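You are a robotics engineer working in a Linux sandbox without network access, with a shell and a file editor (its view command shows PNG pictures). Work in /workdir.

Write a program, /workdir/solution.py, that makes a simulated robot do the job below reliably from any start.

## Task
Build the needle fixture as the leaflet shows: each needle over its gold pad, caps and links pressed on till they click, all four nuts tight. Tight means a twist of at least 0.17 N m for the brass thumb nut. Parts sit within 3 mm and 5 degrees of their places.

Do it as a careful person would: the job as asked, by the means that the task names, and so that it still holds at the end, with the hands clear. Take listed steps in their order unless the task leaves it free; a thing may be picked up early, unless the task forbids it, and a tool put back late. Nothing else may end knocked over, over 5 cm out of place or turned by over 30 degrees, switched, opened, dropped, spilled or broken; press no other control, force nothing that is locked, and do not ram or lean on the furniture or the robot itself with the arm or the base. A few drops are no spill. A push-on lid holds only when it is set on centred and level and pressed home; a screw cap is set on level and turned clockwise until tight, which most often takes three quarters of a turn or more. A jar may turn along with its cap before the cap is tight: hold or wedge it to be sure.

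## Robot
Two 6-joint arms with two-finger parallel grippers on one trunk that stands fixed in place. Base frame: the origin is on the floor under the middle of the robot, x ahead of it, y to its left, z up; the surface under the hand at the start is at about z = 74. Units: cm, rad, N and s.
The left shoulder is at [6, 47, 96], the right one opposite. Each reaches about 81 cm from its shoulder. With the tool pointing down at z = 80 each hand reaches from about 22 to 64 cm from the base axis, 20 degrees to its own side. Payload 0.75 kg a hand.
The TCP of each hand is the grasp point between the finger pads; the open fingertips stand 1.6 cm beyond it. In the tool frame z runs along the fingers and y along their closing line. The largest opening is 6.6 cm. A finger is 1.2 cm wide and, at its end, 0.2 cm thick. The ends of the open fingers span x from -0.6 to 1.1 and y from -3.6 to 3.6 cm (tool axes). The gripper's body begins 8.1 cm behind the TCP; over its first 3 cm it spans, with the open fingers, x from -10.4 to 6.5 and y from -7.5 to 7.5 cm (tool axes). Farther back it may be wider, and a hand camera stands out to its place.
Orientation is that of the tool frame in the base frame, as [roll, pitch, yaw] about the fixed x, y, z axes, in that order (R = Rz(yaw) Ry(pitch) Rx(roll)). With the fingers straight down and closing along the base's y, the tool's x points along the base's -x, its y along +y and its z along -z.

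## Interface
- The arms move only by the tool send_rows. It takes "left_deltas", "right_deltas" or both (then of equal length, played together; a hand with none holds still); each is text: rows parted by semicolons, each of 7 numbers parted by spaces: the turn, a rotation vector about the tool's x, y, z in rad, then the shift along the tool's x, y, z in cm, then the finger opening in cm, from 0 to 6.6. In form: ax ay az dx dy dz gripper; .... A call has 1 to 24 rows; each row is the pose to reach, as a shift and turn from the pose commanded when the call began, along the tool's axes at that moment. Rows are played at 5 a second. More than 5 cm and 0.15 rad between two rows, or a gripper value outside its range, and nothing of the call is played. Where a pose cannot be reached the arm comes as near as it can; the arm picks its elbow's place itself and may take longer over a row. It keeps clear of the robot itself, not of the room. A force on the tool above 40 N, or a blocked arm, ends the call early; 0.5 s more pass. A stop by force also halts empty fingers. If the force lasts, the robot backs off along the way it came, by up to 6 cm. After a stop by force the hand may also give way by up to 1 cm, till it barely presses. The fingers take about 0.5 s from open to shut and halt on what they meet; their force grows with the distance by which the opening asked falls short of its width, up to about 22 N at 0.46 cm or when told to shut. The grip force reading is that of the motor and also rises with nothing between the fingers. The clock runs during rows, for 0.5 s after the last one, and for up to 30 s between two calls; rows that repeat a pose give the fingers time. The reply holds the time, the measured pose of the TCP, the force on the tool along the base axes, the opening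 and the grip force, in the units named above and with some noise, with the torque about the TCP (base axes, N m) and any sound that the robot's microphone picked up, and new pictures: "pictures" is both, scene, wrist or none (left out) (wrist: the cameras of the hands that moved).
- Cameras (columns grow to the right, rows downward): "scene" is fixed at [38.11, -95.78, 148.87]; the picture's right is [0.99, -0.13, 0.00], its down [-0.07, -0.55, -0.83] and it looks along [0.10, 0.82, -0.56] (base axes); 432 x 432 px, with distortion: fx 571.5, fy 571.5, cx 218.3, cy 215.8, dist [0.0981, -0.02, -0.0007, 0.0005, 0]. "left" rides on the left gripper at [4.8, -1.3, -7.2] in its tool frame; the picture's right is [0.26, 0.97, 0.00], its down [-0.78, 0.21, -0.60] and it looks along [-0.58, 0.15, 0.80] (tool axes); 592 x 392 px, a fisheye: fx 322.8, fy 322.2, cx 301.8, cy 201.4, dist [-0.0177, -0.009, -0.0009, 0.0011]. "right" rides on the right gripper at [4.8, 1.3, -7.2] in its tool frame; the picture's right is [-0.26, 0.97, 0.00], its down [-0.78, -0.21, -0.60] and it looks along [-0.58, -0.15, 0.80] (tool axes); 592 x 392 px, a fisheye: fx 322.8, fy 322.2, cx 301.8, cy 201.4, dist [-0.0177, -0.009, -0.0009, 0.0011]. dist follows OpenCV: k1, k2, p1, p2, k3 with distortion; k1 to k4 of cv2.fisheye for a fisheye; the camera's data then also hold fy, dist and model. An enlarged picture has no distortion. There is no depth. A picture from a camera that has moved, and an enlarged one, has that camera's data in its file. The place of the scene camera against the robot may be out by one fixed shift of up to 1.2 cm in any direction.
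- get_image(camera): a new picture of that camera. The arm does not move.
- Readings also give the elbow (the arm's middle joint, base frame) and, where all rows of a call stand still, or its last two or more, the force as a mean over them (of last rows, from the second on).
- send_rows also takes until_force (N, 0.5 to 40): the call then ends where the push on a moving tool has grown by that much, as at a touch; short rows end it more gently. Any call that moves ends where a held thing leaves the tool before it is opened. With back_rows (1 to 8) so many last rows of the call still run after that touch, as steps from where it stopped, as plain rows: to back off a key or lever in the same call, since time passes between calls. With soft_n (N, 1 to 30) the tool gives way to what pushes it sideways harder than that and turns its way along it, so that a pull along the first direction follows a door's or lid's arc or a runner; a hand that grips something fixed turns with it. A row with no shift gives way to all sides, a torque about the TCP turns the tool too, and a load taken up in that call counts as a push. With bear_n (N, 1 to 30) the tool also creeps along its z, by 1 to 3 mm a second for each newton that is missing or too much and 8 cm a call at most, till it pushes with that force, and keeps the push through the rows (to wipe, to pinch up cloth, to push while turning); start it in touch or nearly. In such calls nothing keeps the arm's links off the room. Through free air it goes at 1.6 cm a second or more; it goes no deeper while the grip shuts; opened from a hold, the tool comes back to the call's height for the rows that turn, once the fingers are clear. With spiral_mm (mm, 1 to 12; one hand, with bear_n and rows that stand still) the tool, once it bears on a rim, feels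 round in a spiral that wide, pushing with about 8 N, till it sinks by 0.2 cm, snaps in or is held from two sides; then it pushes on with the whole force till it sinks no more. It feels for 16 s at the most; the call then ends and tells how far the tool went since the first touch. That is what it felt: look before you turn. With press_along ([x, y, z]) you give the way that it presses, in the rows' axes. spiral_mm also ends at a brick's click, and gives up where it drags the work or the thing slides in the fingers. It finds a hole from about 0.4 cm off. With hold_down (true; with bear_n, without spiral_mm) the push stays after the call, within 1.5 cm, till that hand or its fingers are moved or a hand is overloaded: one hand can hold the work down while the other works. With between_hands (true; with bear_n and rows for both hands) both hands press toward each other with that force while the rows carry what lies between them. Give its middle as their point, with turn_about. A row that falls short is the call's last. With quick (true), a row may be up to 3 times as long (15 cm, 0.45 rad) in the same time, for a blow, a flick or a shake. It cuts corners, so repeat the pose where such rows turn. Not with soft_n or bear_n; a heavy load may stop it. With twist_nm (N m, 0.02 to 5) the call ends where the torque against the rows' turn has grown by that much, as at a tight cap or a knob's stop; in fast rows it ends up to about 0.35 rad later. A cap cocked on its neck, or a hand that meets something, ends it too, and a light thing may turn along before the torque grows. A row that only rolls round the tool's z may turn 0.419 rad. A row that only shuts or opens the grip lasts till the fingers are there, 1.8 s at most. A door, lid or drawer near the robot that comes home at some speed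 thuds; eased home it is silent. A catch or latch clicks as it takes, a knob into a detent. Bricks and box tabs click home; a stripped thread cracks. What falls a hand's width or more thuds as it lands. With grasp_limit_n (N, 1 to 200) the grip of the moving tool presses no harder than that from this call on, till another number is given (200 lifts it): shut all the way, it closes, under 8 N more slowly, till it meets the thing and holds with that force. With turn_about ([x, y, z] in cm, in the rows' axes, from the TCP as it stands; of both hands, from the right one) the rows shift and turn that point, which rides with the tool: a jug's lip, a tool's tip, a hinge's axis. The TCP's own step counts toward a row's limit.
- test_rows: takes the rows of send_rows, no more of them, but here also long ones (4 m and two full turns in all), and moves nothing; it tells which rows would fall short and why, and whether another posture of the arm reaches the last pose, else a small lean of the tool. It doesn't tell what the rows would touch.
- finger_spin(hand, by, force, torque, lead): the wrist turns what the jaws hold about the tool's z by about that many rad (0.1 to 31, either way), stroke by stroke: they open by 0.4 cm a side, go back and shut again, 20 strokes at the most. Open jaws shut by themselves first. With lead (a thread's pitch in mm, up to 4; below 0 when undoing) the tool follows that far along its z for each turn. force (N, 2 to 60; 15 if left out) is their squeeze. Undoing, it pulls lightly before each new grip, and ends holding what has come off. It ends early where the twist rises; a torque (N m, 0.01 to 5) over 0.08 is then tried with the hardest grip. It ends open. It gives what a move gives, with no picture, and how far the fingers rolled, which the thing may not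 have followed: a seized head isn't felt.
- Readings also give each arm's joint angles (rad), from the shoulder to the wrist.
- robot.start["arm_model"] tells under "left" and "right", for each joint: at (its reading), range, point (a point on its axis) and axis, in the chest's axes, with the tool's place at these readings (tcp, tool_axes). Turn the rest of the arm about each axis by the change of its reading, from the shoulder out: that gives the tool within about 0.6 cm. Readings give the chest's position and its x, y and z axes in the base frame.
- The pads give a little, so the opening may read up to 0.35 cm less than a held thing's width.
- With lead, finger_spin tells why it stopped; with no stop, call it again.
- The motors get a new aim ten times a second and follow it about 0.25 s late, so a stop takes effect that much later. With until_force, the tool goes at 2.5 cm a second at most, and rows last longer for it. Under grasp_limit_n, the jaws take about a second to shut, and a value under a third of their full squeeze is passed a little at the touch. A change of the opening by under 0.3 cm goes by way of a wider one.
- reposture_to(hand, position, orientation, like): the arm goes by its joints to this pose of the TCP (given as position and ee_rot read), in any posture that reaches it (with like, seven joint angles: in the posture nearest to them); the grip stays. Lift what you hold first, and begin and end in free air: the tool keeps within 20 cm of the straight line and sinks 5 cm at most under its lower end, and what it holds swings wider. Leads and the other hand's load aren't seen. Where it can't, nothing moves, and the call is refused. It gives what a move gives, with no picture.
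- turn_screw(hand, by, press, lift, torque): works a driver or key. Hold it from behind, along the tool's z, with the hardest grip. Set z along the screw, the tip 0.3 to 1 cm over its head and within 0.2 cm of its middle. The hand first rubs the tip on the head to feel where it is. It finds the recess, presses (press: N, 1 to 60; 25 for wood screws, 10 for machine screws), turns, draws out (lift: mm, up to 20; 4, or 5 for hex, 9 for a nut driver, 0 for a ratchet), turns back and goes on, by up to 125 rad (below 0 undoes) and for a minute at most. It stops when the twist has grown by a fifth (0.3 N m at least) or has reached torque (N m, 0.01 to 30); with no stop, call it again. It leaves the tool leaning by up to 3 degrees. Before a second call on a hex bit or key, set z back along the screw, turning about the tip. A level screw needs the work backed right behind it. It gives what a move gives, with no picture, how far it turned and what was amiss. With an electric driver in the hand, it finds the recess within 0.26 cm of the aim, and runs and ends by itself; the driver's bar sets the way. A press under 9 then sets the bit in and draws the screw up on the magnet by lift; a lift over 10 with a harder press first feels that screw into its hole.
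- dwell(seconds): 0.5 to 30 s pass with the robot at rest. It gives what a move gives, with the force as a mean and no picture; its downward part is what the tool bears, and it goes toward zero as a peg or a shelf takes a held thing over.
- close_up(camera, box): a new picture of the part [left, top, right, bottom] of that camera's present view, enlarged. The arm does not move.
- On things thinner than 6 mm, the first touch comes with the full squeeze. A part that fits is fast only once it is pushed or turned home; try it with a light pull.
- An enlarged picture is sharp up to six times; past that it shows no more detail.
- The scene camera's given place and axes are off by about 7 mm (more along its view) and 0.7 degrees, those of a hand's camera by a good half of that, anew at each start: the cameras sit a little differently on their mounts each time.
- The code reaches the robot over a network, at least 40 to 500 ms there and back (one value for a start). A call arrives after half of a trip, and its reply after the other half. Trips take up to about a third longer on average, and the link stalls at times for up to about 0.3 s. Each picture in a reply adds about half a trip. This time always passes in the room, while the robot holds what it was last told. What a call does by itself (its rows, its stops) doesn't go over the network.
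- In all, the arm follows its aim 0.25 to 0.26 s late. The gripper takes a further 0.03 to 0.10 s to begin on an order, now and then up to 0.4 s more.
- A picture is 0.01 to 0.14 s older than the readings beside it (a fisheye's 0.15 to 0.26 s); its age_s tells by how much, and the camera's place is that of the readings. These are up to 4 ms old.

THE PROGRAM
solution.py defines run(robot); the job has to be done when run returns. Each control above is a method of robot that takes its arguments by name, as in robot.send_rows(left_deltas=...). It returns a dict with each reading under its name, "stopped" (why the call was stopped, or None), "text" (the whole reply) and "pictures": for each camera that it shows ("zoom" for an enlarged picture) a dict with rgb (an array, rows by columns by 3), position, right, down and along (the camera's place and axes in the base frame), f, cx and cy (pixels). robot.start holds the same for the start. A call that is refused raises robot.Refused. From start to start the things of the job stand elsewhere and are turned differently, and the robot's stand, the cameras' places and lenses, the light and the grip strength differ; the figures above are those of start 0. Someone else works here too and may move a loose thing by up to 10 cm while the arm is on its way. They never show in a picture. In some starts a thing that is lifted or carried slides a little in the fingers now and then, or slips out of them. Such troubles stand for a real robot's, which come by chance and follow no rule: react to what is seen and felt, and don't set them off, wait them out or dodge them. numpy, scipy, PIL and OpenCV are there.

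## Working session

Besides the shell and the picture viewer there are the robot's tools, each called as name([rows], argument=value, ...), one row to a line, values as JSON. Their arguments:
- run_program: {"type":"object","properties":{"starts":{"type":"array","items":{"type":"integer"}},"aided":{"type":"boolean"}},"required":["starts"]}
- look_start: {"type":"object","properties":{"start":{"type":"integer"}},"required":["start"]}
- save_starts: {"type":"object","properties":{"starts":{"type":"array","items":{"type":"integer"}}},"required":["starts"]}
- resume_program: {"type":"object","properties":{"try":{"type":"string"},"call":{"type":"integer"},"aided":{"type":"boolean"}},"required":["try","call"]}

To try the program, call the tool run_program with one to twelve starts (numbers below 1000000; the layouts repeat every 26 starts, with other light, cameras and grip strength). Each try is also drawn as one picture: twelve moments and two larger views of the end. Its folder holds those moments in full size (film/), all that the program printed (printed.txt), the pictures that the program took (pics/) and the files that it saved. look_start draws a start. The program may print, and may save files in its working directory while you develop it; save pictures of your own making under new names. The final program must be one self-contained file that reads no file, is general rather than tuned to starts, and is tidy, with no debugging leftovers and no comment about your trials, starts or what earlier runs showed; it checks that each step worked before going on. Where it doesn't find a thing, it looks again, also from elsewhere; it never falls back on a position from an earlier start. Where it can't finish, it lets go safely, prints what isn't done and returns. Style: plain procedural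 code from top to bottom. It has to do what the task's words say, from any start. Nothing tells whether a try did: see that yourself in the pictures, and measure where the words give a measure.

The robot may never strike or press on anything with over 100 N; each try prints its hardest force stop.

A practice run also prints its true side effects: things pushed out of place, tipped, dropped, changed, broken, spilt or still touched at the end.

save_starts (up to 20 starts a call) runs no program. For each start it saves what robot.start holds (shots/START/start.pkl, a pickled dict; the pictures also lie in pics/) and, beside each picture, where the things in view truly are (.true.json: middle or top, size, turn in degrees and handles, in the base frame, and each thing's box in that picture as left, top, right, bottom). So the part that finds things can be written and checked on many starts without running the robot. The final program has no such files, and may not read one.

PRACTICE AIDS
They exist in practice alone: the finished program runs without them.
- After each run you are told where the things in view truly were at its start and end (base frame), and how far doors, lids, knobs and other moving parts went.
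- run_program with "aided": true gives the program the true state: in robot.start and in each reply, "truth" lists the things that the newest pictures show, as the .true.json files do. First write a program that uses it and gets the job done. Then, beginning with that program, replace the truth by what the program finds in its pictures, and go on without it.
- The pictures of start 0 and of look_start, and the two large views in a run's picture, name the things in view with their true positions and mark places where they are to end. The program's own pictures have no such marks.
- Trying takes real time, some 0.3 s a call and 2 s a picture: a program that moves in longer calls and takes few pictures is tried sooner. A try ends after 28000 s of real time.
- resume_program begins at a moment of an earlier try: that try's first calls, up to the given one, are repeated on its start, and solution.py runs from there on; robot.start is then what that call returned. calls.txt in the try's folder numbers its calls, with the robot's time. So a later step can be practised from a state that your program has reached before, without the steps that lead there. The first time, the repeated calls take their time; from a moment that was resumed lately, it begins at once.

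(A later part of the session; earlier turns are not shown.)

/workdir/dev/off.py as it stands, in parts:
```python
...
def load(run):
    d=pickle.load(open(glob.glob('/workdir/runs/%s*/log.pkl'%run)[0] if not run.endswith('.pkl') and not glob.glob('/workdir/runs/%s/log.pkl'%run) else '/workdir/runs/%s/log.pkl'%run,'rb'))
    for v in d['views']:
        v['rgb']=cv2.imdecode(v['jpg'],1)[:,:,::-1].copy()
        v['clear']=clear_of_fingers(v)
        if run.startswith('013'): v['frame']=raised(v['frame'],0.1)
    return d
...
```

View /workdir/pics/end035.png

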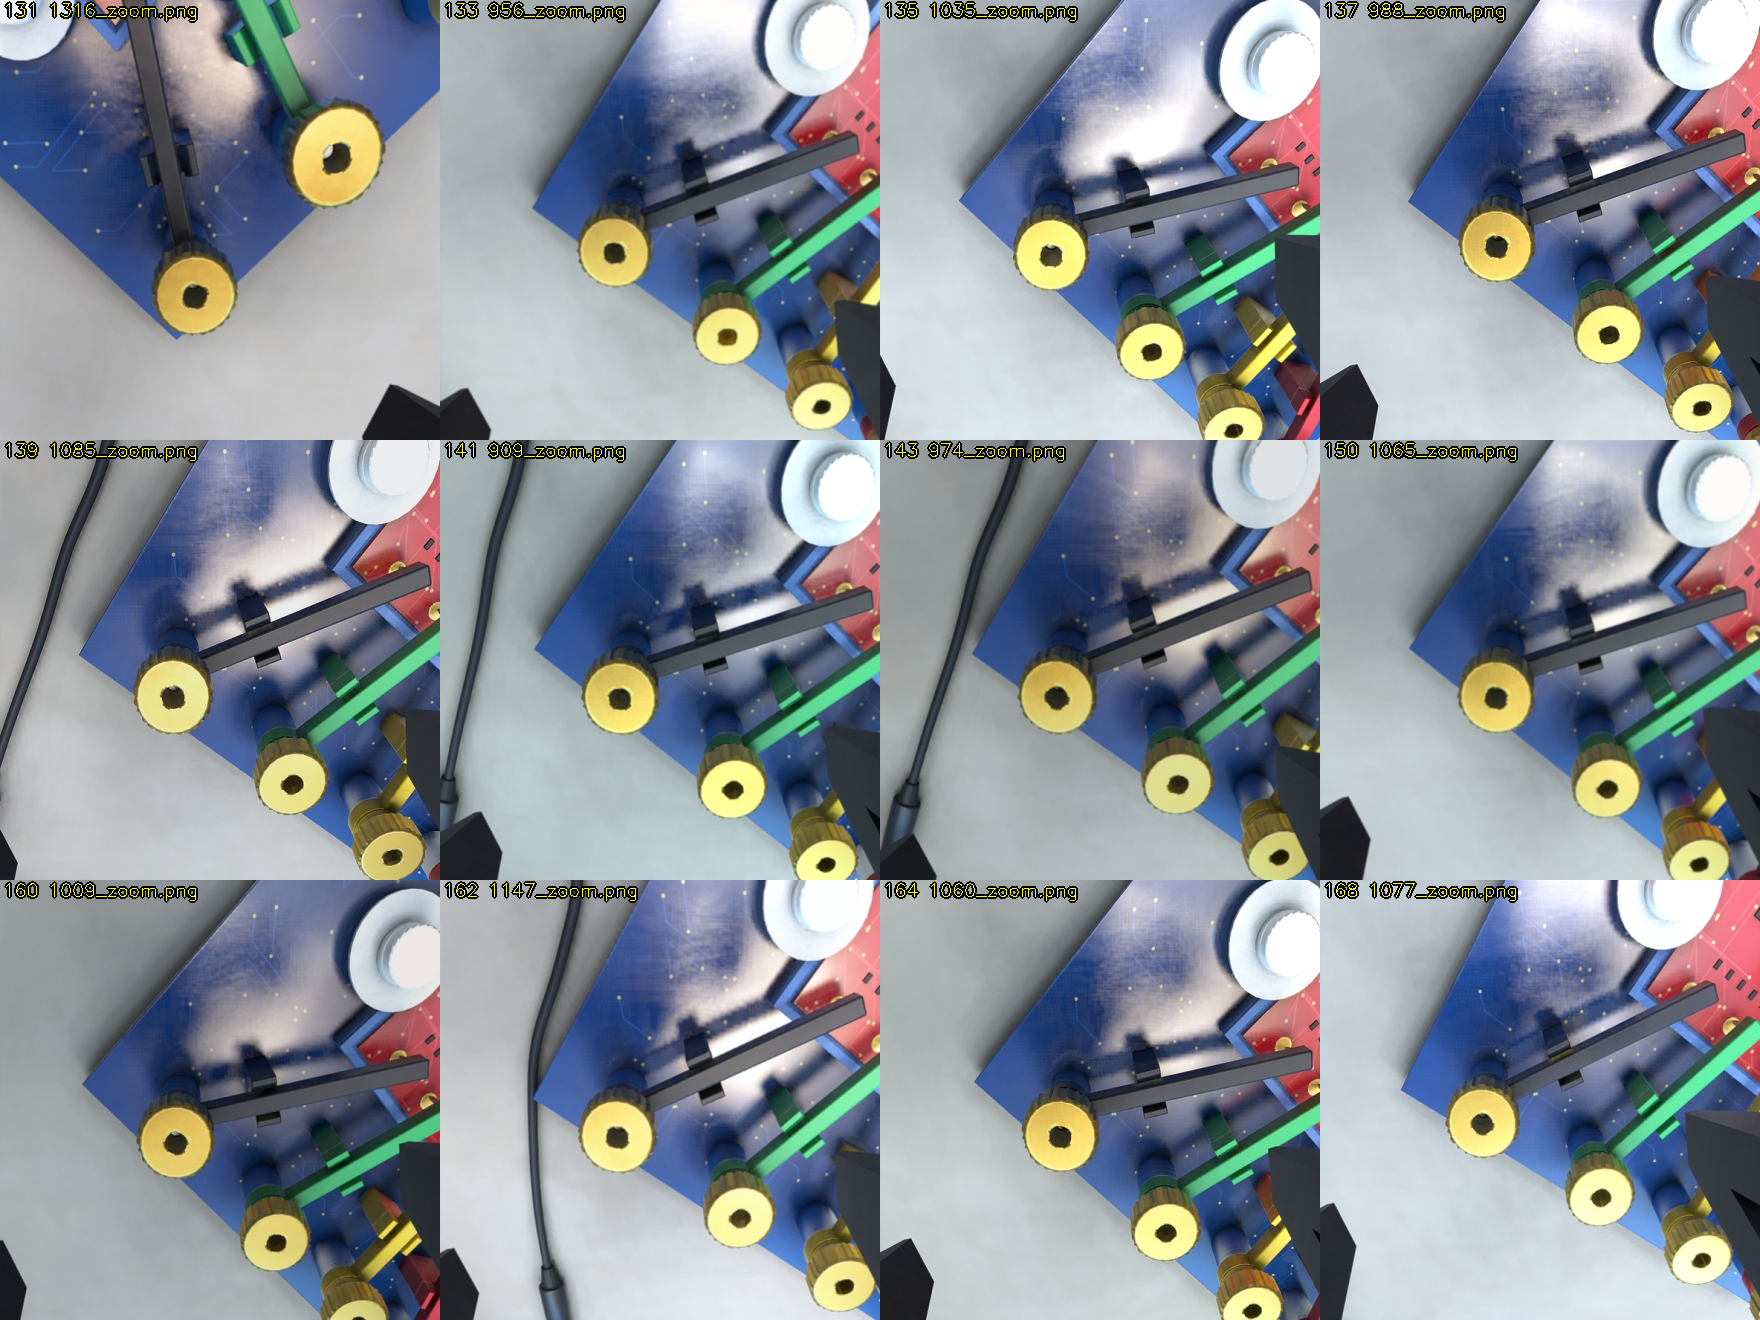

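```bash
cd /workdir && grep -n "STEPS" solution.py | head -5; sed -n "$(grep -n '^STEPS' solution.py | head -1 | cut -d: -f1),+14p" solution.py; grep -n "link" solution.py | head -30; ls runs/035_start160/pics | sort -n | tail -8; cat runs/035_start160/pics/1009_zoom.json 2>/dev/null | head -40
```

```text
116:STEPS = ([("nest", (-3, 0, 0, QUARTER), 2.2), ("board", (-3, 0, 1.0, -QUARTER), 0.25)]
1913:    step = next(step for step in STEPS[len(bench["fitted"]):] + STEPS if step[0] == kind)
1917:    best, due = (np.inf, None, None), STEPS.index(step) == len(bench["fitted"])
2354:    step = kind, goal, _ = STEPS[len(bench["fitted"])]
2370:    step = kind, goal, _ = STEPS[len(bench["fitted"])]
STEPS = ([("nest", (-3, 0, 0, QUARTER), 2.2), ("board", (-3, 0, 1.0, -QUARTER), 0.25)]
         + [("cap", (*at, 1.24, 0), 1.0) for at in PINS]
         + [("red link", (-6.2, 7.8, 0, QUARTER), 1.15), ("black link", (-6.2, -7.8, 0, QUARTER), 1.15)]
         + [("pillar", (*at, 0, 0), 4.0) for at in STUDS]
         + [(colour + " arm", (*at, 2.4, yaw), 1.6)
            for colour, at, yaw in zip(("red", "yellow", "green", "black"), STUDS, ARM_YAWS)]
         + [("nut", (*at, 3.3, 0), 0.7) for at in STUDS])
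WIDE = ("nest", "board")
SNAPS = ("cap", "red link", "black link")
# The twist at which a nut counts as tight, and the fingertips' height over its seat while they turn it.
NUT_TWIST = 0.21
NUT_GRIP = 0.8

# Ways to hold a part: where the pads touch, where the fingertips then are (across and past that), the widths along
# y and z there, the hand's headings, its largest lean, its rolls, and a cost; from 5 on the part can't be fitted so.
86:    SHAPES[COLOUR + " link"] = {
118:         + [("red link", (-6.2, 7.8, 0, QUARTER), 1.15), ("black link", (-6.2, -7.8, 0, QUARTER), 1.15)]
124:SNAPS = ("cap", "red link", "black link")
152:    "link": [((0, 0, 2.4), (0, 0.5), (1.08, 0), ALONG, 1.7, [0], TURNED, 0),
333:    """Joint readings, elbow up, for any number of fingertip frames, from the lengths of the links."""
1894:        if "link" in kind or not SHAPES[kind]["period"]:
1895:            rests.append(((0, side * lying, 0), 40 if "link" in kind else 25))
2430:    """The frame and the grips of the corner socket on the arm's side, or of the link once that covers it."""
2432:        if "link" in part["kind"] and part["goal"][1, 3] * arm["sign"] > 0:
960_zoom.json
960_zoom.png
968_zoom.json
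968_zoom.png
972_zoom.json
972_zoom.png
1009_zoom.json
1009_zoom.png
{"position": [36.85, -22.79, 97.17], "right": [-0.4784, 0.8774, -0.0361], "down": [0.6617, 0.3872, 0.642], "along": [0.5773, 0.2832, -0.7658], "f": 762.4, "cx": 250.9, "cy": 590.5, "age_s": 0.205}
```

```bash
cd /workdir && grep -nE "^(STUDS|PINS)" solution.py && python3 - <<'E'
import glob,os,cv2,json,numpy as np,solution as S
# black-arm and green-arm nut centres, read off the contact sheet (cell coordinates, 440 px)
px={131:((195,297),(337,157)),133:((174,253),(287,337)),135:((170,256),(271,351)),137:((176,246),(288,334)),
139:((173,256),(292,344)),141:((179,258),(299,349)),143:((177,258),(298,344)),150:((177,258),(287,349)),
160:((175,263),(275,363)),162:((177,257),(300,337)),164:((180,257),(286,352)),168:((162,244),(282,317))}
st=np.array(S.STUDS,float); ims=[]
def cam(f):
    j=json.load(open(f[:-4]+'.json'));return np.array(j['position']),np.array([j['right'],j['down'],j['along']]),j
for n,(a,b) in px.items():
    fs=sorted(glob.glob('runs/035_start%d/pics/*_zoom.png'%n),key=lambda f:int(os.path.basename(f).split('_')[0]))
    p,R,j=cam(fs[-1]);k=max(cv2.imread(fs[-1]).shape[:2])/440
    W=[]
    for u in (a,b):
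        d=R.T@[(u[0]*k-j['cx'])/j['f'],(u[1]*k-j['cy'])/j['f'],1];W.append((p+d*(80-p[2])/d[2])[:2])
    v=W[1]-W[0];m=st[2]-st[3];t=np.arctan2(v[1],v[0])-np.arctan2(m[1],m[0]);Q=np.array([[np.cos(t),-np.sin(t)],[np.sin(t),np.cos(t)]])
    for name,l in (('red',(-6.2,7.8)),('blk',(-6.2,-7.8))):
        X=np.r_[W[0]+Q@(np.array(l)-st[3]),76.5];got=0;last=10**9
        for f in fs[::-1]:
            i=int(os.path.basename(f).split('_')[0])
            if last-i<25: continue
            p,R,j=cam(f);c=R@(X-p)
            if not 5<c[2]<45: continue
            u=j['f']*c[:2]/c[2]+[j['cx'],j['cy']];r=int(j['f']*4.5/c[2]);im=cv2.imread(f);h,w=im.shape[:2]
            if not(r*.35<u[0]<w-r*.35 and r*.35<u[1]<h-r*.35): continue
            cr=cv2.resize(cv2.getRectSubPix(im,(2*r,2*r),tuple(map(float,u))),(220,220),interpolation=cv2.INTER_AREA)
            tx='%d %s %d'%(n,name,i);cv2.putText(cr,tx,(2,14),0,.5,(0,0,0),3);cv2.putText(cr,tx,(2,14),0,.5,(0,255,255),1);ims.append(cr);got+=1;last=i
            if got==2:break
        ims+=[np.zeros((220,220,3),np.uint8)]*(2-got)
cv2.imwrite('pics/links035.png',np.vstack([np.hstack(ims[i:i+8]) for i in range(0,48,8)]))
E
```

```text
108:STUDS = [(5.2, y) for y in (7.2, 2.4, -2.4, -7.2)]
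109:PINS = [(-3, y) for y in (5.6, -5.6)]
```

View /workdir/pics/links035.png

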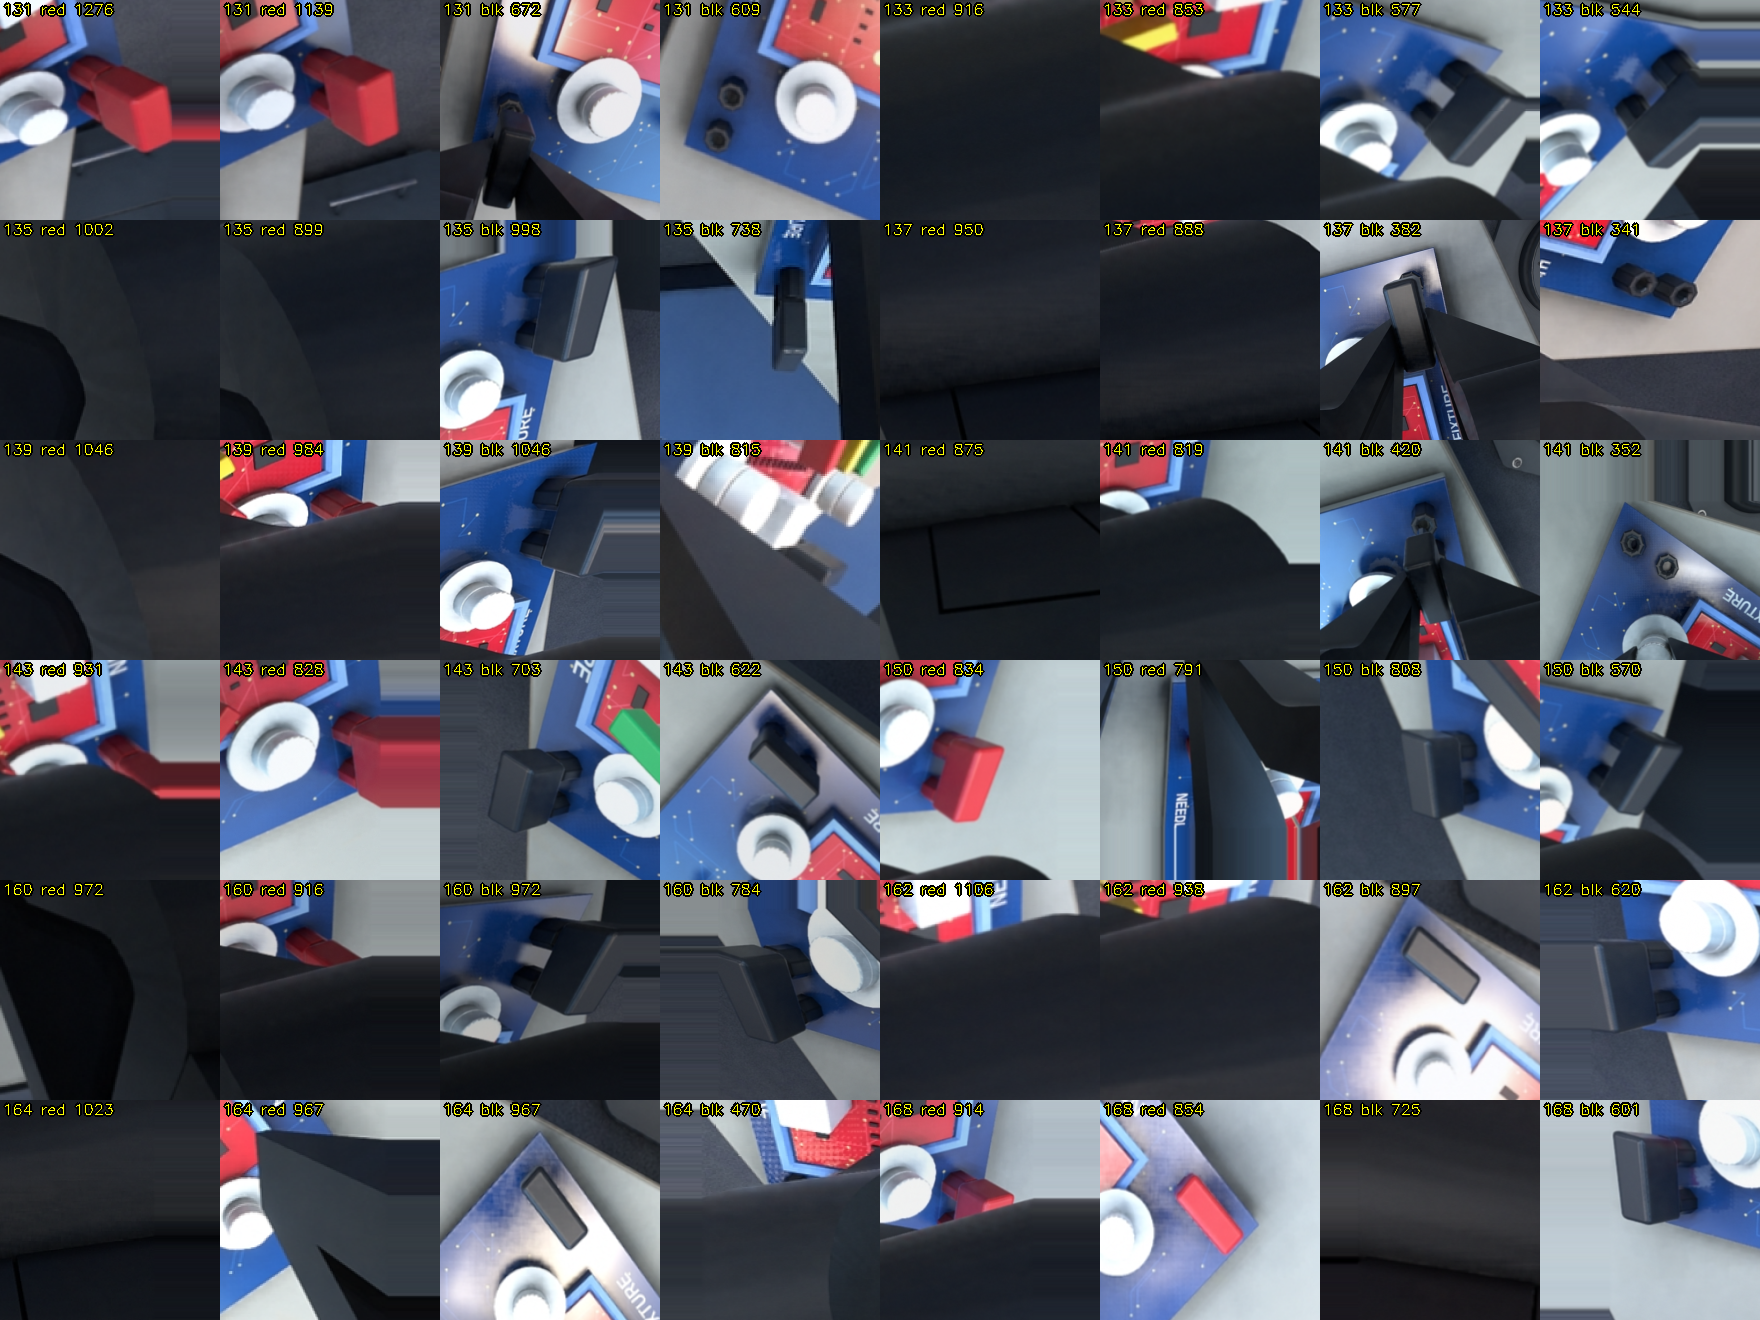

